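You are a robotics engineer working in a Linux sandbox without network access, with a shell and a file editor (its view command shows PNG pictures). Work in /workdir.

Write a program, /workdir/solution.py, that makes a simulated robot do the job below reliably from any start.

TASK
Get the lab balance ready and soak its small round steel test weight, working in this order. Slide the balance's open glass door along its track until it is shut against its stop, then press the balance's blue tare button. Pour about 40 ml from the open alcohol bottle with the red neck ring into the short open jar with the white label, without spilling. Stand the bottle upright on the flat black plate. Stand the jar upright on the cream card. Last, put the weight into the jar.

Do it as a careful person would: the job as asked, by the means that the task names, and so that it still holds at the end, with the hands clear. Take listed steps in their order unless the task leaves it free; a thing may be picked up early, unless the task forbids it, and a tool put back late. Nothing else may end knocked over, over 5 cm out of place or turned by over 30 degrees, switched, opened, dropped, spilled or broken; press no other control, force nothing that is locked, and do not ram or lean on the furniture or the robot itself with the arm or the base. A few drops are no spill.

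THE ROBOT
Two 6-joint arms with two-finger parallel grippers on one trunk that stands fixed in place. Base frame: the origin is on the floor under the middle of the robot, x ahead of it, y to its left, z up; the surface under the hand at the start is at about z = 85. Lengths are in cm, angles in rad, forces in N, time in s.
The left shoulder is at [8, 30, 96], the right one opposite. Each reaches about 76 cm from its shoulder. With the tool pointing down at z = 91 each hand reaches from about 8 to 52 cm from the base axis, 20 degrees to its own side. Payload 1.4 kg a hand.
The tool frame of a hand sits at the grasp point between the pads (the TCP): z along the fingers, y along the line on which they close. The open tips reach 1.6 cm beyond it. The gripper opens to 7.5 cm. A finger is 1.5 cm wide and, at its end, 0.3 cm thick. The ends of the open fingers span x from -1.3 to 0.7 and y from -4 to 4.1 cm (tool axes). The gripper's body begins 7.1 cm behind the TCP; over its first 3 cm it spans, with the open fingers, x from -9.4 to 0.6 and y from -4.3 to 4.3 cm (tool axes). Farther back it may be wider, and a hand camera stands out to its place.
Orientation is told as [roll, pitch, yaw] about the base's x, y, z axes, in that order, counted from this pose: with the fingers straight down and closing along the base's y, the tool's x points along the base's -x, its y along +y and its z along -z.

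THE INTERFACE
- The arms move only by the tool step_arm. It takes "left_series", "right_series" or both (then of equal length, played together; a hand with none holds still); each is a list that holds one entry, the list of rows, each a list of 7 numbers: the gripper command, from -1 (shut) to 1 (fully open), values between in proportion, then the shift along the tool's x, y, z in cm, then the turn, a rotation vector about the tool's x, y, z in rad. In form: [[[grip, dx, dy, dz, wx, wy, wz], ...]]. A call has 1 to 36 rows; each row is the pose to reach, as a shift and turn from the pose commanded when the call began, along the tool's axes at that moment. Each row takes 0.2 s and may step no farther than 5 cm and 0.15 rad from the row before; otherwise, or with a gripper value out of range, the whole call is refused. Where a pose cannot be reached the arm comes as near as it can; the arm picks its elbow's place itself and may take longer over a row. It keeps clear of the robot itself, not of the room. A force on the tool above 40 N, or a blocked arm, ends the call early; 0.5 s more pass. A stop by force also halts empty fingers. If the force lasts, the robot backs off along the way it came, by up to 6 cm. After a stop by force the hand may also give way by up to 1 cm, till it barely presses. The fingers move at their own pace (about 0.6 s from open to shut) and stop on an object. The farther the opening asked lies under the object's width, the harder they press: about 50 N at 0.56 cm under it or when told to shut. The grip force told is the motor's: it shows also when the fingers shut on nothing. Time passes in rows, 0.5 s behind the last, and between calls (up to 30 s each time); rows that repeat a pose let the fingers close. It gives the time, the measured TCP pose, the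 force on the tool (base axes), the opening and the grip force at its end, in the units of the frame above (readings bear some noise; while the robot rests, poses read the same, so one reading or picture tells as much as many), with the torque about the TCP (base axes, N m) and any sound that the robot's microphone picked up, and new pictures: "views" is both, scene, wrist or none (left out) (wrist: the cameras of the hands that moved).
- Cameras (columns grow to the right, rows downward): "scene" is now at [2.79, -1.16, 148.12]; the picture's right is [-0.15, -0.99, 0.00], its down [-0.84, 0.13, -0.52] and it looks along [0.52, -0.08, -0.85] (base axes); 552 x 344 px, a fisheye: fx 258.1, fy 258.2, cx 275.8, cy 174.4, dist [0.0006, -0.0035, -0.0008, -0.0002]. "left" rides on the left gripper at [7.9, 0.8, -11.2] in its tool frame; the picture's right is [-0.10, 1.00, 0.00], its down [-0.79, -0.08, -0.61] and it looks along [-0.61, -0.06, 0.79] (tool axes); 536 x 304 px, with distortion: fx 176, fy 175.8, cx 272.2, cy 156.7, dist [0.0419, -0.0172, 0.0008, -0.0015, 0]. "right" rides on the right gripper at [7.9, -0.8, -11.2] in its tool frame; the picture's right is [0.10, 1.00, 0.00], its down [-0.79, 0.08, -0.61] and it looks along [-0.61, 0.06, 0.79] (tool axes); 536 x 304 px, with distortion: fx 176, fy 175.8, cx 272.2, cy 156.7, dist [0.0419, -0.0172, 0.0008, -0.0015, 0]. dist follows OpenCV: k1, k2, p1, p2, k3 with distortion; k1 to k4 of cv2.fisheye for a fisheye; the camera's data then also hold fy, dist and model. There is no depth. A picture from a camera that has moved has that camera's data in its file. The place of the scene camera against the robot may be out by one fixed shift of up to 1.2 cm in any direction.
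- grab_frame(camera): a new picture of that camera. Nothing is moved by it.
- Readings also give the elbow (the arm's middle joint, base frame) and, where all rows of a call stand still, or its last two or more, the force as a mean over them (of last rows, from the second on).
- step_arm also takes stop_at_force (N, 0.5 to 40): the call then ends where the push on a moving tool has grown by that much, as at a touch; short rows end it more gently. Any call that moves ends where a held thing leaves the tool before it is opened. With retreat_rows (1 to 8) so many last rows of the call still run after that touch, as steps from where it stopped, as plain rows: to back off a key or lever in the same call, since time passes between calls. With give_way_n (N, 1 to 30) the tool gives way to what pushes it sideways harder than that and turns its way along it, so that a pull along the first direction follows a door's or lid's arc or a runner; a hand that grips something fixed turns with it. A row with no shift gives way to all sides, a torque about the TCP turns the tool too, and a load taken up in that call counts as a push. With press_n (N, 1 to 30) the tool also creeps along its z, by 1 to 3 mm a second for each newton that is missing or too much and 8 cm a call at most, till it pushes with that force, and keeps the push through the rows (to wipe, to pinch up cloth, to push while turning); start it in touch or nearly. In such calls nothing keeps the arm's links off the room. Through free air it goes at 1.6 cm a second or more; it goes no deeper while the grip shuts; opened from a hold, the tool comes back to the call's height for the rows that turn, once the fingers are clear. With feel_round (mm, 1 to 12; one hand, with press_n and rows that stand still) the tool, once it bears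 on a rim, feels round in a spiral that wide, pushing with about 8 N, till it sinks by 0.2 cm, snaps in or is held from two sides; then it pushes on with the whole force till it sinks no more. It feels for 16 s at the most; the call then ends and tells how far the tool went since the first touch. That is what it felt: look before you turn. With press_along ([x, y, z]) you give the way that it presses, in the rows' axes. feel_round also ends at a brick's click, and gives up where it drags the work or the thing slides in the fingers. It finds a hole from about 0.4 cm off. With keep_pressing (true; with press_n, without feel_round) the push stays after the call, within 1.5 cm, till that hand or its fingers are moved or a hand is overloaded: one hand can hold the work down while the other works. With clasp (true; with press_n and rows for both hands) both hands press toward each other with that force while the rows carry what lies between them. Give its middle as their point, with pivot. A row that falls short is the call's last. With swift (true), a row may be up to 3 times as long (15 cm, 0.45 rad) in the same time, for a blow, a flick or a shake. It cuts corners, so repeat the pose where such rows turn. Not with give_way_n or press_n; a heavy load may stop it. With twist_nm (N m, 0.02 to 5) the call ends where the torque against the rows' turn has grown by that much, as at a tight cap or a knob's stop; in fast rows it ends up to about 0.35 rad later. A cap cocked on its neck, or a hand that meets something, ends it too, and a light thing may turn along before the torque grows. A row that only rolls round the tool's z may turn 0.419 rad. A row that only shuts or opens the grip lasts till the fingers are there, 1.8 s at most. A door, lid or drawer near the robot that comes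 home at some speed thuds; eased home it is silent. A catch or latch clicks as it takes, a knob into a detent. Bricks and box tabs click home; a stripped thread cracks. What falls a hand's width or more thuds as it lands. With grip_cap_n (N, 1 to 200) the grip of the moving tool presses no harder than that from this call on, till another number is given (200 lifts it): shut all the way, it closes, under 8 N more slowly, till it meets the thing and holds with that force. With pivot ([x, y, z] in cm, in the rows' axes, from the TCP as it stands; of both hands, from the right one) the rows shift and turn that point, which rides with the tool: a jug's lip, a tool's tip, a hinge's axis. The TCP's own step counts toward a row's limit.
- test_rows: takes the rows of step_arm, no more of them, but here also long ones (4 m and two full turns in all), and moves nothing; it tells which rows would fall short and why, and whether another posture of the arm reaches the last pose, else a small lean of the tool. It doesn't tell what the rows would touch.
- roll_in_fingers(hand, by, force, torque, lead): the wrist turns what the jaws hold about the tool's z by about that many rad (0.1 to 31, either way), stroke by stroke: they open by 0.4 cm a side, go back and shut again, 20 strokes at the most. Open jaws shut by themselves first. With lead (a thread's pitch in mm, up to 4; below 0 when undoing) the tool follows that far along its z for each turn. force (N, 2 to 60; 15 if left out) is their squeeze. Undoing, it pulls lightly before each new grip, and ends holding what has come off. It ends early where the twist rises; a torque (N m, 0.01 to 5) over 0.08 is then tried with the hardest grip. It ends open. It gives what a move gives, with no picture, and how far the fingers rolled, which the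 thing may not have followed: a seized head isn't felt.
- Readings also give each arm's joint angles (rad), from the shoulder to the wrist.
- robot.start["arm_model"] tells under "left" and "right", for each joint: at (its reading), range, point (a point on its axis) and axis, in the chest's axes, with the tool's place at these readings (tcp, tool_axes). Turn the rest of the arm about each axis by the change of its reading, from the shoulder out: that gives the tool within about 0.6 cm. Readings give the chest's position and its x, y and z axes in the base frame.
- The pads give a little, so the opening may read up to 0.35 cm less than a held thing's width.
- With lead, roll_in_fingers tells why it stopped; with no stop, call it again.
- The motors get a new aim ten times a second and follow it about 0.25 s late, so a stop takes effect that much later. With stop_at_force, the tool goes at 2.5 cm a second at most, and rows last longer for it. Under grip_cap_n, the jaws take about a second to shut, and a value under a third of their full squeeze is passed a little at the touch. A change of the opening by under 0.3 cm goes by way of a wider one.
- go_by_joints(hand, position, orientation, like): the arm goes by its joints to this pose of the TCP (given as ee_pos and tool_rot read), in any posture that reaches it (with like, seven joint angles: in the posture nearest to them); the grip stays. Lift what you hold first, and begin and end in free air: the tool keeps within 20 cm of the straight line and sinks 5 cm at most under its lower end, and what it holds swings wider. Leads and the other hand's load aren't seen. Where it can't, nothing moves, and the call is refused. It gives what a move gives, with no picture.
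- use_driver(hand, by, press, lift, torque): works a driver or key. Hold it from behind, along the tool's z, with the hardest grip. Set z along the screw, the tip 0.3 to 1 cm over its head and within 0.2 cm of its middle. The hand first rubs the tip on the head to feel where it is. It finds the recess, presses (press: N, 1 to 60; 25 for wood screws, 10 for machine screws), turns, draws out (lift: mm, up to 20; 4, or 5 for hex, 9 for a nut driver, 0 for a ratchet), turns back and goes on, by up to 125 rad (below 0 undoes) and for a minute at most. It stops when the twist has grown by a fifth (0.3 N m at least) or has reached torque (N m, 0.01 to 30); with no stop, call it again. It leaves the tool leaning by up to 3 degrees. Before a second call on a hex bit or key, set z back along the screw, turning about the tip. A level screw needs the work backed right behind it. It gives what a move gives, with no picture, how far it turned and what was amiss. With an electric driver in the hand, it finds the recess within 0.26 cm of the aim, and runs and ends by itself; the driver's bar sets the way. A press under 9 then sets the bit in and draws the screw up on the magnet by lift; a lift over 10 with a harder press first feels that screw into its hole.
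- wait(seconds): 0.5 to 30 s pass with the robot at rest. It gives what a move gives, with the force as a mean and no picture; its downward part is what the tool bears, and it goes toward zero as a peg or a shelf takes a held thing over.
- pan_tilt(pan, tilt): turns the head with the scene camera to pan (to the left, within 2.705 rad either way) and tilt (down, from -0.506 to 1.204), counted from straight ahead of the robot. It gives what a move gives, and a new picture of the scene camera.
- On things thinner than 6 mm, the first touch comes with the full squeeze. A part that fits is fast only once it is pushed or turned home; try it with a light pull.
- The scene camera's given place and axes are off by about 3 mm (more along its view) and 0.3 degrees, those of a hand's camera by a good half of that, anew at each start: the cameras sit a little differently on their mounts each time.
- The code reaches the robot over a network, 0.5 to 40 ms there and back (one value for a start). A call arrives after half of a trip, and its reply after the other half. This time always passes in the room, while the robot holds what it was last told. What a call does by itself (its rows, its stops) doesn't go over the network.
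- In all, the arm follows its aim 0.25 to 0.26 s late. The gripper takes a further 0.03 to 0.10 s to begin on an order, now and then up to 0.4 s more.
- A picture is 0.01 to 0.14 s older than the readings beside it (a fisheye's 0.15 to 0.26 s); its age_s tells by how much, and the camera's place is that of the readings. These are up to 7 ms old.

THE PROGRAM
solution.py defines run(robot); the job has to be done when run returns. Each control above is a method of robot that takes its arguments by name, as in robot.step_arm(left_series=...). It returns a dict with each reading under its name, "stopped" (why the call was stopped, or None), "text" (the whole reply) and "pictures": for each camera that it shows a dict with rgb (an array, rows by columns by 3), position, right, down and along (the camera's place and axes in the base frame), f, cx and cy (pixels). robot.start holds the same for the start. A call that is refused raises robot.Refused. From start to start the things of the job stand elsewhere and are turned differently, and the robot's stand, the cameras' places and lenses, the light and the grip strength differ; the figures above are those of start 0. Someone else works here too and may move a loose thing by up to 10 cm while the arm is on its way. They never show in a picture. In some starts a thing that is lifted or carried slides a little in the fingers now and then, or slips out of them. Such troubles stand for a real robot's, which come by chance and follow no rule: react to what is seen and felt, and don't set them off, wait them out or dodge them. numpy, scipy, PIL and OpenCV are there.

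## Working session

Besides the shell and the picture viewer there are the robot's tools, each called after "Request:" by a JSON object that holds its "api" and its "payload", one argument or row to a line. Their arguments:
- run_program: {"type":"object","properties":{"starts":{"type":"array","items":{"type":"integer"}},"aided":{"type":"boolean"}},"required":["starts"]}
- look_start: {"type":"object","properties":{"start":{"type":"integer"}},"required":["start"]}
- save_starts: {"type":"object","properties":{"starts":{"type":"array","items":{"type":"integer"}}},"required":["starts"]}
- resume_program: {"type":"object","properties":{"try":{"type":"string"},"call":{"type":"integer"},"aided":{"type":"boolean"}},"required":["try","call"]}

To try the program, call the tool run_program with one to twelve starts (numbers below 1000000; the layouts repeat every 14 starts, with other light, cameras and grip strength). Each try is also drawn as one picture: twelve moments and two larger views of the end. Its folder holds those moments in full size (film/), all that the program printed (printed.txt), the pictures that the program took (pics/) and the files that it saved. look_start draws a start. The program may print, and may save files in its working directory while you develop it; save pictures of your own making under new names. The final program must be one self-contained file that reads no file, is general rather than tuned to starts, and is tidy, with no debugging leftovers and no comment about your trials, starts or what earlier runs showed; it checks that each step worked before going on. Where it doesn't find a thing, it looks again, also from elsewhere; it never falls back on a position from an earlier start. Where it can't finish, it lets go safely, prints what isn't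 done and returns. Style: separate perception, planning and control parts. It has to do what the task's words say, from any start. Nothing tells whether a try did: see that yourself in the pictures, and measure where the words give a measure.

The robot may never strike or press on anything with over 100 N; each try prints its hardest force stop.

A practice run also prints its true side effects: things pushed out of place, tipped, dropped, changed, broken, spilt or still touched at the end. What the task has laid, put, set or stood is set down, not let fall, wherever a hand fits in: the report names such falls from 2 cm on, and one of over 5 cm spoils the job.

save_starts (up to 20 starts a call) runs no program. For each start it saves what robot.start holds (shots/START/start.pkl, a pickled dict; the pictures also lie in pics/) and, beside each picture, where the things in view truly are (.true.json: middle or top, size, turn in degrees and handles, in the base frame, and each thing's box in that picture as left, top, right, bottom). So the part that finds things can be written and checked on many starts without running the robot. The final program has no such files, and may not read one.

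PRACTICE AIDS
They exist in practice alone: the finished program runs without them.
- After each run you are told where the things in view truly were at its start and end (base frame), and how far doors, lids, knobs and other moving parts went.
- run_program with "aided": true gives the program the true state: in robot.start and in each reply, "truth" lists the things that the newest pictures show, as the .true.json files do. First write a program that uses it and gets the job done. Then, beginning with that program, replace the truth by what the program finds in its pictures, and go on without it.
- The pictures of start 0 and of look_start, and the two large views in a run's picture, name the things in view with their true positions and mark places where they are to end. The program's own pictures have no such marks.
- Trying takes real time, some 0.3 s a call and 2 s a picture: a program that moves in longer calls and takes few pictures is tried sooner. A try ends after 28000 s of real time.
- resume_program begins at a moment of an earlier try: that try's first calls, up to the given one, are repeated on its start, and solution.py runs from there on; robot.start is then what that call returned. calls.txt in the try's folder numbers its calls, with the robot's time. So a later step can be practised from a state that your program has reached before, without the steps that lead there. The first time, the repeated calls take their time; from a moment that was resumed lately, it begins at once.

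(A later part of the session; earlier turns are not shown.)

```bash
cd /workdir; cat src/2b_plan.py
```

```text
OPEN = 7.5
# How each thing is taken: the opening, the leans to try with what each costs, and the approach's length.
GRIPS = {
    "bottle": (OPEN, {68: 0.0, 62: 0.3, 74: 0.5}, 7.0),
    "jar": (OPEN, {50: 0.0, 58: 0.1, 66: 0.3, 40: 0.4, 72: 0.8}, 7.0),
    "weight": (5.0, {30: 0.0, 22: 0.2, 38: 0.1, 44: 0.3, 50: 0.6, 56: 1.2}, 4.5),
}
HEAD_PINCH, BODY_PINCH = np.array([0.15, 0.0, 1.2]), np.array([0.0, 0.0, 0.9])
KNOB_BY_FINGERS = np.array([-0.3, 0.0, 0.85])
CARRYING_HEIGHT = 2.2

Grasp = namedtuple("Grasp", "score side foot near pose")
Placing = namedtuple("Placing", "score heading")
Righting = namedtuple("Righting", "score spot R")
Reach = namedtuple("Reach", "score side R")


def grasp_pose(name, foot, heading, lean):
    R = aim(heading, lean)
    if name == "weight":
        return Pose(foot + UP * WEIGHT_HEAD - R @ HEAD_PINCH, R)
    height = max(6.8 if name == "bottle" else 4.6, 3.9 - (R @ CAMERA_STALK[-1][:3])[2])
    return Pose(foot + UP * height + 0.2 * compass(heading), R)


def side_grasp_pose(weight, turn, lean, cant):
    """The fingers round the body of the lying weight: leaning along its axis, and canted about it."""
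    axis = weight.R[:, 2]
    R = rot(axis * cant) @ aim(bearing(axis) + turn, lean)
    return Pose(weight.p + WEIGHT_MIDDLE * axis - R @ BODY_PINCH, R)


def near_look_pose(point, R):
    return Pose(point + 2 * UP - 7 * R[:, 2], R)


def backed_off(name, pose):
    """The pose from which the fingers slide round a thing, or to which they leave it."""
    fingers = pose.R[:, 2]
    return shifted(pose, -GRIPS[name][2] * (fingers if name == "weight" else unit(level(fingers)) - 0.1 * UP))


def behind_knob(balance, R, gap, out=0.0):
    """The pose in which the side of the shut fingers touches the back of the knob."""
    return Pose(balance.knob(gap) + balance.axes @ (-1.05, out, 0) - R @ KNOB_BY_FINGERS, R)


def over_button(balance, R, height):
    """The pose that has the leading corner of the shut fingertips this high over the button's middle."""
    normal = balance.axes @ Balance.PANEL_NORMAL
    corner = np.array([np.clip(-2.5 * R[:, 0] @ normal, -0.55, 0.55), 0, 1.55])
    return Pose(balance.place(Balance.BUTTON) + height * normal - R @ corner, R)


class Pour(namedtuple("Pour", "score heading way lift")):
    """Tipping the bottle along the level direction way, its lip ending lift above the jar's mouth."""

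    def pose(self, hold, jar, tilt):
        upright, degrees = hold.upright(self.heading), np.asarray(tilt) / DEG
        lip = hold.foot + SHAPES["bottle"].height * hold.axis + LIP_RADIUS * upright.T @ self.way
        back = np.interp(degrees, (0, 30, 55, 70), (8.0, 5.0, 1.8, 0.6))
        above = (np.interp(degrees, (0, 30, 55, 70, 78), (6.2, 6.2, 2.8, 0.7, 0))
                 + np.interp(degrees, (0, 55), (0, self.lift)))
        place = jar + UP * (SHAPES["jar"].height + above[..., None]) - self.way * back[..., None]
        R = rot(np.asarray(tilt)[..., None] * np.cross(UP, self.way)) @ upright
        return Pose(place - R @ lip, R)


class Dip(namedtuple("Dip", "score R")):
    """Lowering the held weight through the jar's mouth with these tool axes."""

    def poses(self, hold, jar):
        """The pose just above the mouth, and the deepest one at which the fingers can still let go."""
        depth, mouth = mouth_fit(hold, WIDTHS["weight"] + 0.3, self.R, MOUTH_RADIUS - 0.45)
        deep = Pose(jar + UP * SHAPES["jar"].height - mouth, self.R)
        return shifted(deep, UP * (depth + 1.5)), deep


def best_of(options):
    options = [option for option in options if option is not None]
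    return max(options, key=lambda option: option.score) if options else None


def parked(kinematics):
    """Where a hand waits: beside its shoulder, out of the other's way and of the head's view."""
    heading = 60 * DEG * np.sign(kinematics.base[1])
    return Pose(level(kinematics.base) + 24 * compass(heading) + UP * (BENCH + 16), aim(heading, 28 * DEG))


def sweep(kinematics, a, b):
    """A path from a to b that swings about the shoulder."""
    base = level(kinematics.base)
    first, turn = bearing(a.p - base), wrap(bearing(b.p - base) - bearing(a.p - base))
    back, radii = rot(-UP * turn), norm(level(np.array([a.p, b.p]) - base))
    straight = through(a, Pose(base + back @ (b.p - base), back @ b.R))
    s = np.linspace(0, 1, max(len(straight.p), int(abs(turn) * max(*radii, 20) / 1.5) + 2))
    radius = np.interp(s, (0, 1), radii)
    points = np.stack([base[0] + radius * np.cos(first + s * turn), base[1] + radius * np.sin(first + s * turn),
                       a.p[2] + s * (b.p[2] - a.p[2])], -1)
    return Pose(points, rot(s[:, None] * turn * UP) @ rot(s[:, None] * rotvec(back @ b.R @ a.R.T)) @ a.R)


def by_joints(kinematics, a, b):
    """A path from a to b on which all joints turn evenly."""
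    first, last = kinematics.joints(a), kinematics.joints(b)
    angles = np.linspace(first, last, int(abs(last - first).max() / 0.1) + 2)
    return through(a, *[kinematics.forward(q)[0] for q in angles[1:-1]], b)


class Planner:
    """Chooses hands, poses and paths that are in reach and clear of what the world holds."""

    def __init__(self, world):
        self.world, self.kinematics = world, world.kinematics

    def slack(self, side, path):
        return self.kinematics[side].posture(path, self.world.offsets[side])[0].min()

    def room(self, side, path, opening, hold=None, skip=()):
        """The room at each pose of a path, in cm; a joint near its end counts as little room."""
        balls = hand_balls(opening)
        if hold is not None:
            balls, skip = np.vstack([balls, hold.balls()]), skip + (hold.name,)
        slack, links = self.kinematics[side].posture(path, self.world.offsets[side])
        points = np.concatenate([path.p[:, None] + np.einsum("nij,kj->nki", path.R, balls[:, :3]), links], 1)
        radii = np.r_[balls[:, 3], np.full(links.shape[1], LINK_RADIUS)]
        known = np.minimum(self.world.distance(points, skip), points[..., 2] - BENCH + 1.0) - radii
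        # The clutter also holds the room that is merely hidden, so it may be grazed as a last resort.
        clutter = self.world.clutter.distance(points) - radii
        return np.minimum(np.minimum(known, np.maximum(clutter, 0.7 + 0.2 * clutter)).min(1), (slack - 0.03) * 25)

    def headings(self, side, point, span, step):
        """Headings round the straight one from the shoulder, each with its offset in degrees."""
        straight = self.kinematics[side].heading_to(point)
        return [(straight + offset * DEG, abs(offset)) for offset in range(-span, span + 1, step)]

    def lookouts(self, side, point):
        """Poses in free air from which the hand's camera looks over the bench toward a point."""
        base, straight = level(self.kinematics[side].base), self.kinematics[side].heading_to(point)
        for turn, reach, lean, height in ((0, 30, 28, 17), (-8, 36, 42, 20), (12, 27, 22, 15), (-18, 27, 32, 18),
                                          (6, 23, 15, 14), (20, 33, 38, 22)):
            heading = straight + turn * DEG
            pose = Pose(base + reach * compass(heading) + UP * (BENCH + height), aim(heading, lean * DEG))
            if self.room(side, through(pose, pose), OPEN).min() > 2.5:
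                yield pose

    def _detour(self, side, pose, height, reach, style):
        base = level(self.kinematics[side].base)
        out = level(pose.p - base)
        far = base + unit(out) * min(norm(out), reach) + UP * max(pose.p[2], height)
        R = aim(bearing(out), 55 * DEG) if style == "straighten" else pose.R
        corner = level(far) + UP * pose.p[2] if style == "back" else level(pose.p) + UP * far[2]
        return [pose] + ([Pose(corner, pose.R)] if style in ("back", "up") else []) + [Pose(far, R)]

    def route(self, side, start, goal, opening, hold=None, lowest=0.0):
        """The cheapest path with room to spare. A held thing stays upright, and low where it can."""
        if hold is None:
            heights, styles = BENCH + np.array([0, 12, 17, 22]), ("slant", "up", "back", "straighten")
        else:
            under = (hold.balls()[:, :3] @ start.R[2]).min()
            heights, styles = BENCH - under + np.array([CARRYING_HEIGHT, 6, 12, 16]), ("up", "back")
        options = []
        for height, reach, first, last in product(heights, (99, 58, 50, 42, 34, 26), styles, styles):
            out = self._detour(side, start, max(height, lowest), reach, first)
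            back = self._detour(side, goal, max(height, lowest), reach, last)[::-1]
            corners = np.array([pose.p for pose in out + back])
            cost = norm(np.diff(corners, axis=0)).sum() + 6 * ((first == "straighten") + (last == "straighten"))
            options.append((round(cost + (3 * height if hold else 0), 2), out, back))
        best, tried = (-np.inf, None), set()
        for cost, out, back in sorted(options, key=lambda option: option[0]):
            key = tuple(np.round([pose.p for pose in out + back], 1).ravel()) + (cost,)
            if key in tried:
                continue
            tried.add(key)
            middle = sweep(self.kinematics[side], out[-1], back[0])
            if self.slack(side, middle) < 0.05 and (hold is None or hold.name == "weight"):
                middle = by_joints(self.kinematics[side], out[-1], back[0])
            parts = [through(*out), middle, through(*back)]
            path = Pose(np.concatenate([x.p for x in parts]), np.concatenate([x.R for x in parts]))
            room, gone = self.room(side, path, opening, hold), lengths_along(path)
            wanted = np.minimum(2.5, np.minimum(room[0] + 0.2 * gone, room[-1] + 0.2 * (gone[-1] - gone)) - 0.3)
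            spare = (room - wanted).min()
            if spare >= 0:
                return path
            if spare > best[0] and room.min() > min(0.6, room[0] - 0.2, room[-1] - 0.2):
                best = (spare, path)
        if best[1] is None:
            raise Failed(f"there is no free way for the {side} hand")
        return best[1]

    def door(self):
        """The hand and tool axes with which to push the door shut by its knob."""
        balance, options = self.world.balance, []
        for side, offset, lean in product(SIDES, range(-35, 36, 5), (70, 78, 86, 94)):
            R = aim(bearing(-balance.axes[:, 1]) + offset * DEG, lean * DEG)
            corners = (balance.gap + 1.5, 6), (balance.gap + 1.5, 0), (-2, 0), (0, 6)
            path = through(*[behind_knob(balance, R, gap, out) for gap, out in corners], spacing=3)
            room = self.room(side, shifted(path, 1.5 * balance.axes[:, 1]), 3.0, skip=("knob",)).min()
            reach = (self.slack(side, shifted(path, -0.6 * balance.axes[:, 1])) - 0.03) * 25
            if min(room, reach) > 0.5:
                options.append(Reach(min(room, 1.5) + min(reach / 2, 3) - abs(offset) / 12 - abs(lean - 78) / 40,
                                     side, R))
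        return best_of(options)

    def button(self):
        """The hand and tool axes with which to press the tare button with shut fingertips."""
        balance, options = self.world.balance, []
        normal = balance.axes @ Balance.PANEL_NORMAL
        for side in SIDES:
            for (heading, offset), lean, roll in product(self.headings(side, balance.place(Balance.BUTTON), 45, 15),
                                                         range(20, 71, 5), (0, -40, 40, -80, 80)):
                R = aim(heading, lean * DEG, roll * DEG)
                path = through(over_button(balance, R, 4), over_button(balance, R, 0), spacing=4)
                slack = self.slack(side, shifted(path, -1.5 * normal))
                if slack > 0.12:
                    room = self.room(side, shifted(path, 2 * normal), 0.0).min()
                    around = self.room(side, path, 3.0, skip=("balance",)).min()
                    slant = np.arccos(-R[:, 2] @ normal) / DEG
                    if min(room, around) > 0.7:
                        options.append(Reach(min(room, 1.6) + min(around, 3) + min(slack * 6, 2) - slant / 20
                                             - abs(roll) / 80 - offset / 90, side, R))
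        return best_of(options)

    def near_look(self, point):
        """The hand and tool axes with which to see a point on the bench from near by."""
        options = []
        for side, lean in product(SIDES, (40, 50, 58)):
            for heading, offset in self.headings(side, point, 45, 15):
                pose = near_look_pose(point, aim(heading, lean * DEG))
                room = self.room(side, through(pose, pose), OPEN).min()
                if room > 1:
                    options.append(Reach(min(room, 2.5) - offset / 60 - lean / 60
                                         - norm(point - self.kinematics[side].base) / 20, side, pose.R))
        return best_of(options)

    def _grasp(self, side, name, poses):
        """The best of these (pose, cost) for taking a thing."""
        options = []
        for pose, cost in poses:
            path = through(backed_off(name, pose), pose, shifted(pose, 2.5 * UP), spacing=2.5)
            room = self.room(side, path, GRIPS[name][0], skip=(name,)).min()
            if room > 0.3:
                options.append(Grasp(min(room, 2.5) - cost, side, self.world.things[name].p, at(path, 0), pose))
        return best_of(options)

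    def _grasps(self, side, name):
        """For each way of holding a thing, the best grasp by this hand and what that way costs."""
        thing = self.world.things[name]
        if lies(thing):
            for turn, lean in product((0, np.pi), range(-35, 56, 5)):
                yield self._grasp(side, name, [(side_grasp_pose(thing, turn, lean * DEG, cant * DEG), abs(cant) / 40)
                                               for cant in (0, -8, 8)]), 0.0
        else:
            for lean, cost in GRIPS[name][1].items():
                yield self._grasp(side, name, [(grasp_pose(name, thing.p, heading, lean * DEG), offset / 60)
                                               for heading, offset in self.headings(side, thing.p, 48, 8)]), cost

    def take(self, name, uses):
        """The best grasp of a thing after which each of uses(planner, side, hold) still has a plan."""
        options = []
        for side in SIDES:
            for grasp, cost in self._grasps(side, name):
                if grasp is not None:
                    plans = [use(self, side, Hold.of(name, self.world.things[name], grasp.pose)) for use in uses]
                    if all(plans):
                        scores = [grasp.score] + [plan.score for plan in plans]
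                        options.append(grasp._replace(score=min(scores) + np.mean(scores) - 2 * cost))
        return best_of(options)

    def righting(self, side, hold):
        """Where and how to set the held weight down so nearly upright that it comes to rest on its foot.

        If the hold does not allow that, it is laid down with its head toward the shoulder for a better one.
        """
        spots, base, options = self.world.free_spots("weight"), self.kinematics[side].base, []
        ways = 0.4 * norm(spots - self.world.things["weight"].p) + norm(spots - base)
        tilts = np.r_[-98:-81:8, -28:29:7, 82:99:8]
        for spot in spots[np.argsort(ways)[:3]]:
            uprights = [hold.upright(heading) for heading, _ in self.headings(side, spot, 105, 15)]
            poses = hold.over(spot, np.vstack([rot(np.outer(tilts * DEG, R[:, 1])) @ R for R in uprights]))
            rooms = np.minimum(*(self.room(side, shifted(poses, lift * UP), GRIPS["weight"][0], skip=("weight",))
                                 for lift in (0, 4)))
            axes = poses.R @ hold.axis
            costs = np.where(axes[:, 2] > 0.5, 11 * (1 - axes[:, 2]),
                             4 + 2 * axes @ unit(level(spot - base)) + 3 * abs(axes[:, 2]))
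            options += [Righting(min(room, 2) - cost, spot, R)
                        for room, cost, R in zip(rooms, costs, poses.R) if room > 0.8]
        return best_of(options)

    def placing(self, side, hold):
        """The best heading for this hand to stand the held thing on its support and leave it."""
        foot, options = self.world.top(SUPPORTS[hold.name]), []
        for heading, offset in self.headings(side, foot, 48, 8):
            pose = hold.standing(foot, heading)
            path = through(shifted(pose, 2 * UP), pose, backed_off(hold.name, pose), spacing=2.5)
            room = min(self.room(side, path, GRIPS[hold.name][0], skip=(hold.name,)).min(),
                       self.room(side, at(path, slice(1)), GRIPS[hold.name][0], hold).min() + 0.5)
            if room > 0.3:
                options.append(Placing(min(room, 2.5) - offset / 60, heading))
        return best_of(options)

    def dipping(self, side, hold):
        """The best way for this hand to lower the held weight into the jar."""
        jar, options = self.world.things["jar"].p, []
        for heading, offset in self.headings(side, jar, 40, 8):
            dip = Dip(0, hold.upright(heading))
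            room = self.room(side, through(*dip.poses(hold, jar), spacing=3.5), 3.0, hold, skip=("jar",)).min()
            if room > 0.3:
                options.append(dip._replace(score=min(room, 2.5) - offset / 60))
        return best_of(options)

    def pour(self, side, hold):
        """The best way to tip the held bottle over the jar, with the stream clear of the fingers."""
        jar, tilts, options = self.world.things["jar"].p, np.array([0, 15, 30, 45, 55, 65, 72, 80, 86]) * DEG, []
        for (heading, offset), turn, forward in product(self.headings(side, jar, 75, 15), (-1, 1), (25, 35, 45)):
            for lift in (1.8, 2.3, 2.8, 3.3, 3.8):
                plan = Pour(0, heading, compass(heading + turn * (90 - forward) * DEG), lift)
                path = plan.pose(hold, jar, tilts)
                slack = self.slack(side, path)
                if slack < 0.12:
                    break
                if self.room(side, path, 6.2, hold).min() > 0.8:
                    room = self.room(side, path, 6.2, hold, skip=("jar",)).min()
                    options.append(plan._replace(score=min(room, 2.5) + min(slack * 4, 1.2) - 1.2 - offset / 150
                                                 - (lift - 1.8) / 2 - max(0, 40 - forward) / 25))
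                    break
        return best_of(options)
```

```bash
cd /workdir; cat src/3_control.py src/4_job.py
```

```text
# ======================================================================================
# Control
# ======================================================================================

class Link:
    """The robot's calls, with the newest readings kept and the clicks that were heard counted."""

    def __init__(self, robot):
        self.robot, self.readings, self.clicks = robot, robot.start, 0

    def call(self, tool, **arguments):
        try:
            reply = getattr(self.robot, tool)(**arguments)
        except self.robot.Refused as refusal:
            raise Failed(f"the robot refused {tool}: {refusal}")
        if "left_ee_pos" in reply:
            self.readings = reply
        self.clicks += "click" in reply["text"]
        return reply

    def pose(self, side):
        R = Rotation.from_euler("xyz", self.readings[side + "_tool_rot"]).as_matrix() @ FINGERS_DOWN
        return Pose(np.array(self.readings[side + "_ee_pos"], float), R)


def paced(path, speed, spin, extra=0.0):
    """Split a path, counted extra cm longer, into calls of poses 0.2 s apart that start and end gently."""
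    turns = rotvec(path.R[1:] @ np.swapaxes(path.R[:-1], 1, 2))
    rows = np.maximum((norm(np.diff(path.p, axis=0)) + extra / len(turns)) / speed, norm(turns) / spin) / 0.2
    rows = np.r_[0, np.cumsum(rows + 1e-6)]
    ends = np.linspace(0, rows[-1], int(rows[-1] / 27) + 2)
    for low, high in zip(ends, ends[1:]):
        count = int(np.ceil(high - low)) + 2
        pace = np.r_[np.minimum(np.minimum(np.arange(count) + 1, count - np.arange(count)), 3), 0]
        index = np.interp(low + (high - low) * np.cumsum(pace) / pace.sum(), rows, np.arange(len(rows)))
        whole = np.minimum(index.astype(int), len(turns) - 1)
        part = (index - whole)[:, None]
        yield Pose(path.p[whole] + part * (path.p[whole + 1] - path.p[whole]),
                   rot(part * turns[whole]) @ path.R[whole])


class Arm:
    """Moves one arm to true poses. Its joints are springs with friction, so the commands lead them."""

    STIFFNESS = np.array([8000, 8000, 8000, 1000, 1000, 1000.0])
    PLAY = np.array([0.24, 0.2, 0.3, 0.42, 0.34, 0.27]) * DEG
    MOST_TRIM = np.array([0.7, 1.2, 1.2, 2.0, 1.0, 1.0]) * DEG

    def __init__(self, link, true):
        self.link, self.true, self.side, self.kinematics = link, true, true.side, true.kinematics
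        self.command, self.grip, self.force = true.reading, 1.0, np.zeros(3)

    @property
    def pose(self):
        return self.true.tool().pose

    @property
    def opening(self):
        return self.true.opening

    def _lead(self, q, force):
        """By how much the joints' commands must lead for the tool to exert this force."""
        tool, points, axes = self.kinematics.forward(q)
        return np.cross(axes, tool.p - points) @ force / self.STIFFNESS

    def _play(self, q):
        """By how much the commands must lead for the joints to move; the shoulder's friction grows with its load."""
        reach = norm(level(carried(self.kinematics.forward(q)[0], TrueArm.HAND_MIDDLE) - self.kinematics.base))
        return self.PLAY + np.eye(6)[1] * 0.019 * DEG * max(reach - self.kinematics.shoulder[0] - 22, 0)

    def _led(self, reading, lead):
        """The command that is ahead of a reading by these joint angles."""
        q = self.kinematics.joints(reading)
        led = np.clip(q + lead, *(self.kinematics.limits.T + [[0.02], [-0.02]]))
        plain, ahead = self.kinematics.forward(q)[0], self.kinematics.forward(led)[0]
        return Pose(reading.p + ahead.p - plain.p, ahead.R @ plain.R.T @ reading.R)

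    def _trim(self):
        """How far the joints' commands are ahead of their readings, beyond what the force needs."""
        q = self.kinematics.joints(self.true.reading)
        return self.kinematics.joints(self.command) - q - self._lead(q, self.force)

    def _send(self, poses):
        """Play commanded poses; False if the robot ended the call early."""
        steps = through(self.command, *poses, spacing=4.8, turn=0.145)
        for first in range(1, len(steps.p), 36):
            part, (p, R) = at(steps, slice(first, first + 36)), self.command
            rows = np.c_[np.full(len(part.p), self.grip), (part.p - p) @ R, rotvec(R.T @ part.R)]
            reply = self.link.call("step_arm", **{self.side + "_series": [rows.tolist()]})
            ended = reply["stopped"] or "out of reach" in reply["text"]
            if ended:
                self.link.call("wait", seconds=0.6)
            self.true.note(self.link.pose(self.side), self.link.readings[self.side + "_opening"])
            if ended:
                self.command, self.force = self.true.reading, np.zeros(3)
                return False
            self.command = at(part, -1)
        return True

    def follow(self, path, speed=15.0, spin=0.6, force=None, fresh=False):
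        """Move along a path, the tool's push changing to force on the way. fresh forgets the trim."""
        force = self.force if force is None else np.array(force, float)
        for poses in paced(path, speed, spin, norm(force - self.force) / 1.5):
            q, trim = self.kinematics.joints(self.true.reading), self._trim()
            most = self._play(q)
            play = np.clip(trim, -most, most)
            trim = np.clip(0 if fresh else 0.8 * (trim - play), -self.MOST_TRIM, self.MOST_TRIM)
            commands = []
            for p, R, push in zip(poses.p, poses.R, np.linspace(self.force, force, len(poses.p) + 1)[1:]):
                reading = self.true.reading_for(Pose(p, R))
                goal = self.kinematics.joints(reading)
                most = self._play(goal)
                play, q = np.clip(play + 6 * (goal - q), -most, most), goal
                commands.append(self._led(reading, play + trim + self._lead(q, push)))
            self.force = force
            if not self._send(commands):
                return False
        return True

    def move(self, *poses, **how):
        return self.follow(through(self.pose, *poses), **how)

    def settle(self, goal, tolerance=0.15, tries=4):
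        """In free air, correct until the tool is at goal; gives the distance that is left."""
        for _ in range(tries):
            if norm(self.pose.p - goal.p) < tolerance and norm(rotvec(self.pose.R @ goal.R.T)) < tolerance * 4 * DEG:
                break
            self.move(goal, speed=5.0, spin=0.3)
        return norm(self.pose.p - goal.p)

    def set_opening(self, width):
        grip = float(np.clip(2 * width / OPEN - 1, -1, 1))
        if grip > self.grip and norm(rotvec(self.command.R @ self.true.reading.R.T)) > 2 * DEG:
            # A strained arm would spring when the fingers open.
            self.force = np.zeros(3)
            self._send([self.true.reading] * 3)
        if grip != self.grip:
            self.grip = grip
            self._send([self.command] * 4)


# ======================================================================================
# The job
# ======================================================================================

class Dropped(Failed):
    """The held thing has left the fingers."""


class Worker:
    """Looks, moves, takes and sets down, using the three parts above."""

    HEAD_TILT = 0.85
    EMPTY = 0.3

    def __init__(self, robot):
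        self.link = Link(robot)
        chest = np.array(robot.start["chest position"])
        self.scene = Scene({side: Kinematics(robot.start["arm_model"][side], chest) for side in SIDES},
                           {side: self.link.pose(side) for side in SIDES})
        self.arms = {side: Arm(self.link, self.scene.arms[side]) for side in SIDES}
        self.pan, self.calibrated, self.origin, self.newest = 0.0, set(), None, {}

    @property
    def world(self):
        return World(self.scene)

    @property
    def planner(self):
        return Planner(self.world)

    def place(self, name):
        return self.scene.thing(name).pose.p

    def hold(self, arm):
        """How this arm holds a thing, or None."""
        held = self.scene.held
        if held and held.side == arm.side:
            return Hold.of(held.name, self.scene.thing(held.name).pose, arm.pose)
        return None

    def check_hold(self):
        held = self.scene.held
        if held and self.arms[held.side].opening < self.EMPTY:
            raise Dropped(f"the {held.name} slipped out of the fingers")

    def picture(self, source):
        self.check_hold()
        return Look(source, self.link.call("grab_frame", camera=source)["pictures"][source])

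    def look(self, source):
        """Observe with a camera, unless that was done since the robot last moved."""
        key = source, self.link.readings["time"]
        if key not in self.newest:
            self.newest = {key: self.picture(source)}
            self.scene.observe(self.newest[key])
            if source == "scene":
                self.scene.find_moved(self.newest[key])
        return self.newest[key]

    def head_pictures(self):
        """Pictures from the head's camera: straight at the bench first, then turned other ways."""
        for turn, tilt in ((0, 0), (-0.35, -0.1), (0.35, -0.1), (0, 0.2)):
            reply = self.link.call("pan_tilt", pan=self.pan + turn, tilt=self.HEAD_TILT + tilt)
            yield Look("scene", reply["pictures"]["scene"])

    def face_bench(self):
        if norm(np.array(self.link.readings["head pan, tilt"]) - (self.pan, self.HEAD_TILT)) > 0.05:
            self.link.call("pan_tilt", pan=self.pan, tilt=self.HEAD_TILT)

    def survey(self):
        """Take the hands up and out of the view, and find the things."""
        for arm in self.arms.values():
            start = level(arm.pose.p)
            arm.move(Pose(start + UP * (BENCH + 12.5), arm.pose.R),
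                     Pose(start + (-10, 0, BENCH + 16), aim(0, 28 * DEG)), speed=18.0)
            arm.follow(sweep(arm.kinematics, arm.pose, parked(arm.kinematics)), speed=18.0)
        self.pan = mat_bearing(next(self.head_pictures()).view)
        for look in self.head_pictures():
            self.scene.survey(look)
            if set(TEMPLATES) - set(self.scene.rests) <= {"beaker"}:
                break
        self.face_bench()
        if "balance" not in self.scene.rests:
            raise Failed("the balance cannot be found")

    def search(self, name):
        """Look for a thing all over the bench, with the head's camera and then with the hands'."""
        known = name in self.scene.rests
        around = self.place(name if known else "balance")
        for arm in self.arms.values():
            self.withdraw(arm, BENCH + 18)
        found = any(self.scene.find(look, name, around, radius)
                    for look in self.head_pictures() for radius in ((14.0, 35.0) if known else (80.0,)))
        self.face_bench()
        for arm in sorted(self.arms.values(), key=lambda arm: norm(arm.kinematics.base - around)):
            for pose in [] if found or self.hold(arm) else self.planner.lookouts(arm.side, around):
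                self.travel(self.ready(arm.side), pose)
                look = self.look(arm.side)
                if self.scene.find(look, name, around, 25.0):
                    return
        if not found:
            raise Failed(f"the {name} cannot be found")

    def confirm(self, name, arm=None):
        """Whether a thing is still in its place. If it is not, it is found anew."""
        if name not in self.scene.rests:
            self.search(name)
            return False
        before, looks = self.place(name), []
        for source in ([arm.side] if arm else []) + ["scene"]:
            looks.append(self.look(source))
            if looks[-1].seen[name]:
                break
        else:
            if arm and looks[0].seen[name] is False and self.scene.find(looks[0], name, before):
                self.scene.observe(looks[0])
            elif any(look.seen[name] is False for look in looks):
                self.search(name)
                return False
            else:
                self.scene.find(looks[-1], name, before, elsewhere=True)
        return norm(self.place(name) - before) < 1.5

    def inspect_weight(self):
        """See from near by whether the weight stands or lies, and which way."""
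        for _ in range(3):
            plan = self.planner.near_look(self.place("weight"))
            if plan is None:
                raise Failed("the weight is out of reach")
            arm = self.ready(plan.side)
            arm.set_opening(GRIPS["weight"][0])
            self.travel(arm, near_look_pose(self.place("weight"), plan.R))
            if self.scene.find(self.look(arm.side), "weight", self.place("weight"), 8.0):
                return
            self.search("weight")
        raise Failed("the weight cannot be seen from near by")

    def travel(self, arm, goal, watched=None, lowest=0.0):
        """Go to a pose by a free way; False if, seen from on the way, the watched thing has moved."""
        for _ in range(3):
            hold = self.hold(arm)
            path = self.planner.route(arm.side, arm.pose, goal, arm.opening, hold, lowest)
            to_go = lengths_along(path)[-1] - lengths_along(path)
            halts = [np.argmax(to_go < rest) for rest in (18, 8) if watched and to_go[0] > rest + 5]
            for first, last in zip([0] + halts, halts + [len(to_go)]):
                if first and not self.confirm(watched, arm):
                    return False
                arrived = arm.follow(at(path, slice(first, last + 1)), *((8.0, 0.45) if hold else (18.0, 0.7)))
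                self.check_hold()
                if not arrived:
                    break
            if arrived or norm(arm.pose.p - goal.p) < 1.5:
                return True
        raise Failed(f"the {arm.side} hand cannot get to where it is needed")

    def align(self, arm, goal, watched=None, tolerance=0.2):
        """Bring the tool to goal() by turns of moving and looking; False if the watched thing has moved."""
        for _ in range(3):
            arm.settle(goal(), 0.7 * tolerance, tries=3)
            if not watched:
                self.look(arm.side)
            elif not self.confirm(watched, arm):
                return False
            if norm(arm.pose.p - goal().p) < tolerance:
                break
        return norm(arm.pose.p - goal().p) < 3 * tolerance

    def _over_origin(self, arm, height):
        """The pose that has the held thing so high over the spot from which it was taken."""
        hold, (spot, R) = self.hold(arm), self.origin
        return hold.over(spot + height * UP, R if hold.name == "weight" else hold.upright(bearing(R[:, 2])))

    def withdraw(self, arm, lowest=0.0):
        """Take an arm out of the way: to where it waits, or with a thing to where that was taken."""
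        goal = self._over_origin(arm, CARRYING_HEIGHT) if self.hold(arm) else parked(arm.kinematics)
        if norm(arm.pose.p - goal.p) + 10 * norm(rotvec(arm.pose.R @ goal.R.T)) > 3:
< truncated 27 characters >, goal, lowest=0.0 if self.hold(arm) else lowest)

    def ready(self, side):
        """The arm of this side, with the other out of its way and its errors known."""
        arm = self.arms[side]
        for other in self.arms.values():
            if other is not arm and not self.hold(other):
                self.withdraw(other)
        if side not in self.calibrated:
            good = 0
            for pose in self.planner.lookouts(side, self.place("balance")):
                self.travel(arm, pose)
                good += self.scene.calibrate(self.picture(side))
                if good == 2:
                    break
            if not good:
                raise Failed(f"the {side} hand's camera does not show the things where they should be")
            self.calibrated.add(side)
        return arm

    def holding(self, name, *uses):
        """The arm that holds a thing, which is picked up first if need be, in a way that suits these uses."""
        for attempt in range(9):
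            if self.scene.held:
                return self.arms[self.scene.held.side]
            if name == "weight" and (attempt or name in self.scene.handled):
                self.inspect_weight()
            else:
                self.confirm(name)
            toppled = lies(self.scene.thing(name).pose)
            grasp = self.planner.take(name, [Planner.righting] if toppled else uses)
            if grasp is None:
                raise Failed(f"no hand can take the {name} in a way that serves")
            arm = self.ready(grasp.side)
            arm.set_opening(GRIPS[name][0])
            if self.travel(arm, shifted(grasp.near, self.place(name) - grasp.foot), name):
                self._grip(arm, name, grasp)
            if toppled and self.scene.held:
                self._right(arm)
        raise Failed(f"the {name} could not be picked up")

    def _right(self, arm):
        """Set the weight, which was taken lying, down in a better way."""
        plan = self.planner.righting(arm.side, self.hold(arm))
        if plan is not None:
            self.origin = Pose(plan.spot, plan.R)
        self.empty_hands()

    def _grip(self, arm, name, grasp):
        """Slide the fingers round a thing, shut them and lift it; the hand goes back if that fails."""
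        def goal(share):
            return shifted(between(grasp.near, grasp.pose, share), self.place(name) - grasp.foot)

        if not self.align(arm, partial(goal, 0), name, 0.4):
            return
        near = goal(0)
        if all(self.align(arm, partial(goal, share), name) for share in (0.5, 1)):
            arm.set_opening(0)
            if -0.6 < arm.opening - WIDTHS[name] < 1.2:
                self.origin = Pose(level(self.place(name)) + BENCH * UP, arm.pose.R)
                self.scene.take(arm.side, name)
                arm.move(shifted(arm.pose, CARRYING_HEIGHT * UP), speed=4.0, force=UP * LOADS[name])
                self.look(arm.side)
                return
            arm.set_opening(GRIPS[name][0])
        if norm(arm.pose.p - near.p) < 12:
            arm.move(near, speed=6.0)

    def set_down(self, arm, pose):
        """Lower the held thing, which pose(height) has so high over its place; let go and draw the hand back."""
        name = self.scene.held.name
        self.align(arm, partial(pose, 0.7), tolerance=0.25)
        for depth in (0.2, 0.6, 1.2):
            arm.move(pose(-depth), speed=2.0, force=(0, 0, 0))
            self.look(arm.side)
            if arm.pose.p[2] < pose(0.3).p[2]:
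                break
        self.scene.release(0.25, carried(pose(0), self.hold(arm).balls()[:, :3])[:, 2].min() - BENCH)
        arm.move(arm.pose, fresh=True)
        arm.set_opening(GRIPS[name][0])
        arm.move(backed_off(name, shifted(arm.pose, 0.2 * UP)), speed=5.0)

    def empty_hands(self):
        """Put what is held back where it was taken."""
        self.check_hold()
        if self.scene.held:
            arm = self.arms[self.scene.held.side]
            self.withdraw(arm)
            self.set_down(arm, partial(self._over_origin, arm))

    def recover(self):
        """After a slip: draw the empty hand back and find the thing again."""
        arm, name = self.arms[self.scene.held.side], self.scene.held.name
        self.scene.release(1.5)
        clear = shifted(arm.pose, 6 * UP) if name == "weight" else backed_off(name, arm.pose)
        for _ in range(3):
            if arm.move(clear, speed=5.0, force=(0, 0, 0), fresh=True):
                break
        self.search(name)

    def persist(self, step):
        """Do a step, beginning it anew after each slip."""
        for _ in range(5):
            try:
                return step()
            except Dropped:
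                self.recover()
        raise Failed("things keep slipping out of the fingers")

    def stand_down(self):
        """Set down what is held, and take both hands clear of the bench."""
        self.empty_hands()
        for arm in self.arms.values():
            self.withdraw(arm)


class Job(Worker):
    """The steps of the task. Each checks its result, tries again if need be, and raises Failed at last."""

    def shut_door(self):
        for _ in range(4):
            plan = self.planner.door()
            if plan is None:
                raise Failed("no hand reaches the door's knob")
            arm = self.ready(plan.side)
            if self._push_door(arm, plan.R):
                return
        raise Failed("the door does not stay shut")

    def _push_door(self, arm, R):
        def pose(behind, out):
            """Behind the knob as it stands now."""
            return behind_knob(self.world.balance, R, self.world.balance.gap + behind, out)

        def at_stop(short, out=0.0):
            return behind_knob(self.world.balance, R, short, out)

        arm.set_opening(3.0)
        self.travel(arm, pose(1.2, 6))
        self.align(arm, partial(pose, 1.2, 5), tolerance=0.6)
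        self.align(arm, partial(pose, 1.2, 2.5), tolerance=0.3)
        arm.set_opening(0)
        self.align(arm, partial(pose, 1.2, 0))
        along = self.world.balance.axes[:, 0]
        if self.world.balance.gap > 2.5:
            arm.move(at_stop(2.0), speed=4.0)
            self.scene.expect_gap((at_stop(0).p - arm.pose.p) @ along, 0.4)
            self.look(arm.side)
        arm.move(at_stop(0.8), speed=1.0)
        arm.move(at_stop(-0.2), speed=0.35)
        arm.move(at_stop(-0.2), speed=0.4, force=2.5 * along)
        short = (at_stop(0).p - arm.pose.p) @ along
        stopped = abs(short) < 0.7
        self.scene.expect_gap(0, 0.3 if stopped else 3.0)
        arm.move(at_stop(short + 0.3), speed=3.0, force=(0, 0, 0), fresh=True)
        arm.move(at_stop(short + 1.0, 0.2), at_stop(short + 1.2, 5), speed=5.0)
        arm.set_opening(3.0)
        for source in (arm.side, "scene"):
            if self.look(source).seen.get("knob"):
                return stopped and self.world.balance.gap < 0.4
        self.scene.expect_gap(Balance.TRACK / 2, 3.0)
        self.withdraw(arm)
        return self.look("scene").seen.get("knob") and self.world.balance.gap < 0.4

    def tare(self):
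        for force in (3.0, 4.0, 5.0, 6.0):
            plan = self.planner.button()
            if plan is None:
                raise Failed("no hand reaches the tare button")
            if self._press_button(self.ready(plan.side), plan.R, force):
                return
        raise Failed("the tare button does not click")

    def _press_button(self, arm, R, force):
        def pose(height):
            return over_button(self.world.balance, R, height)

        normal = self.world.balance.axes @ Balance.PANEL_NORMAL
        arm.set_opening(3.0)
        self.travel(arm, pose(4))
        self.align(arm, partial(pose, 4), tolerance=0.6)
        self.align(arm, partial(pose, 2), tolerance=0.25)
        arm.set_opening(0)
        aligned, clicks = self.align(arm, partial(pose, 0.9), tolerance=0.17), self.link.clicks
        if aligned:
            arm.move(pose(-0.2), speed=1.5)
            arm.move(pose(-0.2), speed=2.0, force=-force * normal)
            arm.move(pose(0.3), speed=4.0, force=(0, 0, 0), fresh=True)
        arm.move(pose(4), speed=6.0)
        return self.link.clicks > clicks

    def pour(self):
        self.confirm("jar")
        self.confirm("plate")
        for _ in range(6):
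            arm = self.holding("bottle", Planner.pour, Planner.placing)
            plan = self._holds_well(arm) and self.planner.pour(arm.side, self.hold(arm))
            if not plan:
                self.empty_hands()
            elif self.travel(arm, plan.pose(self.hold(arm), self.place("jar"), 0.0), "jar"):
                poured, jar = self._pour_out(arm, plan)
                if self._tilt() > 10 * DEG:
                    self._tip(arm, plan, jar, 0.0, 0.5)
                if poured:
                    return
        raise Failed("the bottle's lip could not be brought over the jar")

    def _holds_well(self, arm):
        """Whether the fingers still have the bottle by its belly."""
        return arm.opening > WIDTHS["bottle"] - 0.6

    def _tilt(self):
        return np.arccos(self.scene.thing("bottle").pose.R[2, 2].clip(-1, 1))

    def _tip(self, arm, plan, jar, tilt, spin):
        path = plan.pose(self.hold(arm), jar, np.linspace(self._tilt(), tilt, 16))
        arm.follow(blended(arm.pose, path), 6.0, spin)

    def _pour_out(self, arm, plan):
        """Tip the bottle until it can keep no more than is to stay in it. Tells whether it did, and over what place."""
        def pose(tilt):
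            return plan.pose(self.hold(arm), self.place("jar"), tilt)

        for tilt, tolerance in ((0, 0.8), (35, 0.6), (55, 0.35), (71, 0.2)):
            jar = self.place("jar")
            self._tip(arm, plan, jar, tilt * DEG, 0.35)
            if not (self.align(arm, partial(pose, tilt * DEG), "jar", tolerance) and self._holds_well(arm)):
                return False, jar
        goal = FIRST_DROP + AMOUNT / POURED_PER_TILT
        for _ in range(6):
            self._tip(arm, plan, self.place("jar"), min(goal, max(self._tilt() + 3 * DEG, FIRST_DROP + 2 * DEG)), 0.05)
            self.look(arm.side)
            if self._tilt() > goal - 0.3 * DEG:
                self.link.call("wait", seconds=4.0)
                self.look(arm.side)
                if self._tilt() > goal - 0.5 * DEG:
                    break
        poured = (self._tilt() - FIRST_DROP) * POURED_PER_TILT
        if abs(poured - AMOUNT) > 10:
            print(f"About {poured:.0f} ml were poured, not {AMOUNT:.0f}.")
        return True, self.place("jar")

    def stand(self, name):
        """Stand a thing on the middle of its support."""
        support = SUPPORTS[name]
        for _ in range(6):
            self.confirm(support)
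            if not self.scene.held and self.confirm(name) and self._stands(name):
                return
            arm = self.holding(name, Planner.placing)
            plan = self.planner.placing(arm.side, self.hold(arm))
            if plan is None:
                raise Failed(f"the {name} cannot be brought onto the {support}")

            def pose(height):
                return self.hold(arm).standing(self.world.top(support) + height * UP, plan.heading)

            above = partial(pose, CARRYING_HEIGHT)
            if self.travel(arm, above(), support) and self.align(arm, above, support, 0.4):
                self.set_down(arm, pose)
                if self.confirm(name, arm) and self._stands(name):
                    return
        raise Failed(f"the {name} does not stand on the {support}")

    def _stands(self, name):
        off = within(self.scene.thing(SUPPORTS[name]).pose, self.place(name))[:2]
        return (abs(off) < np.array(FLATS[SUPPORTS[name]][:2]) / 2 - SHAPES[name].radius + 0.8).all()

    def soak(self):
        for _ in range(5):
            if not self._stands("jar"):
                self.empty_hands()
                self.stand("jar")
            arm = self.holding("weight", Planner.dipping)
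            plan = self.planner.dipping(arm.side, self.hold(arm))
            if plan is None:
                self.empty_hands()
            elif self._dip(arm, plan):
                return
        raise Failed("the weight could not be lowered into the jar")

    def _dip(self, arm, plan):
        """Carry the weight low to the jar, lift it over the rim, lower it as far as the fingers fit, and let go."""
        def pose(share):
            return between(*plan.poses(self.hold(arm), self.place("jar")), share)

        beside = self.hold(arm).over(self.place("jar") - 7 * unit(level(plan.R[:, 2])) + CARRYING_HEIGHT * UP, plan.R)
        if self.planner.room(arm.side, through(beside, beside), arm.opening, self.hold(arm)).min() > 1.5:
            if not (self.travel(arm, beside, "jar") and self.confirm("jar", arm)):
                return False
        self.travel(arm, pose(0))
        above = pose(0)
        try:
            inside = all(self.align(arm, partial(pose, share), "jar", 0.18) for share in (0, 0.25, 0.65, 1))
        except Dropped:
            # From over the mouth, it can only have fallen into the jar.
            inside = norm(level(self.place("weight") - self.place("jar"))) < 1
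            if not inside:
                raise
        if inside:
            self._let_go_in_jar(arm)
        if norm(level(arm.pose.p - above.p)) < 3:
            arm.move(Pose(level(arm.pose.p) + UP * above.p[2], arm.pose.R), speed=4.0)
        return inside

    def _let_go_in_jar(self, arm):
        """Open no wider than needed and shut again, so that the fingers do not catch in the mouth."""
        self.scene.forget("weight")
        for wider in (0.4, 0.7, 1.0):
            arm.set_opening(WIDTHS["weight"] + wider)
            arm.set_opening(0)
            if arm.opening < self.EMPTY:
                return
        raise Failed("the weight sticks to the fingers")

    def review(self):
        """With the hands clear, see that the bottle and the jar are still where they belong."""
        self.stand_down()
        for name in SUPPORTS:
            self.confirm(name)
            if not self._stands(name):
                self.stand(name)


def run(robot):
    job = Job(robot)
    steps = [("find the things", job.survey), ("shut the door", job.shut_door), ("tare the balance", job.tare),
             ("pour the alcohol", job.pour), ("stand the bottle on the plate", partial(job.stand, "bottle")),
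             ("stand the jar on the card", partial(job.stand, "jar")), ("put the weight into the jar", job.soak),
             ("check the result", job.review)]
    try:
        while steps:
            job.persist(steps[0][1])
            steps.pop(0)
    except Exception as failure:
        print(f"Stopped, as {failure}. Not done: {'; '.join(name for name, _ in steps)}.")
    try:
        job.persist(job.stand_down)
    except Exception as failure:
        print(f"The hands may not be clear, as {failure}.")
```

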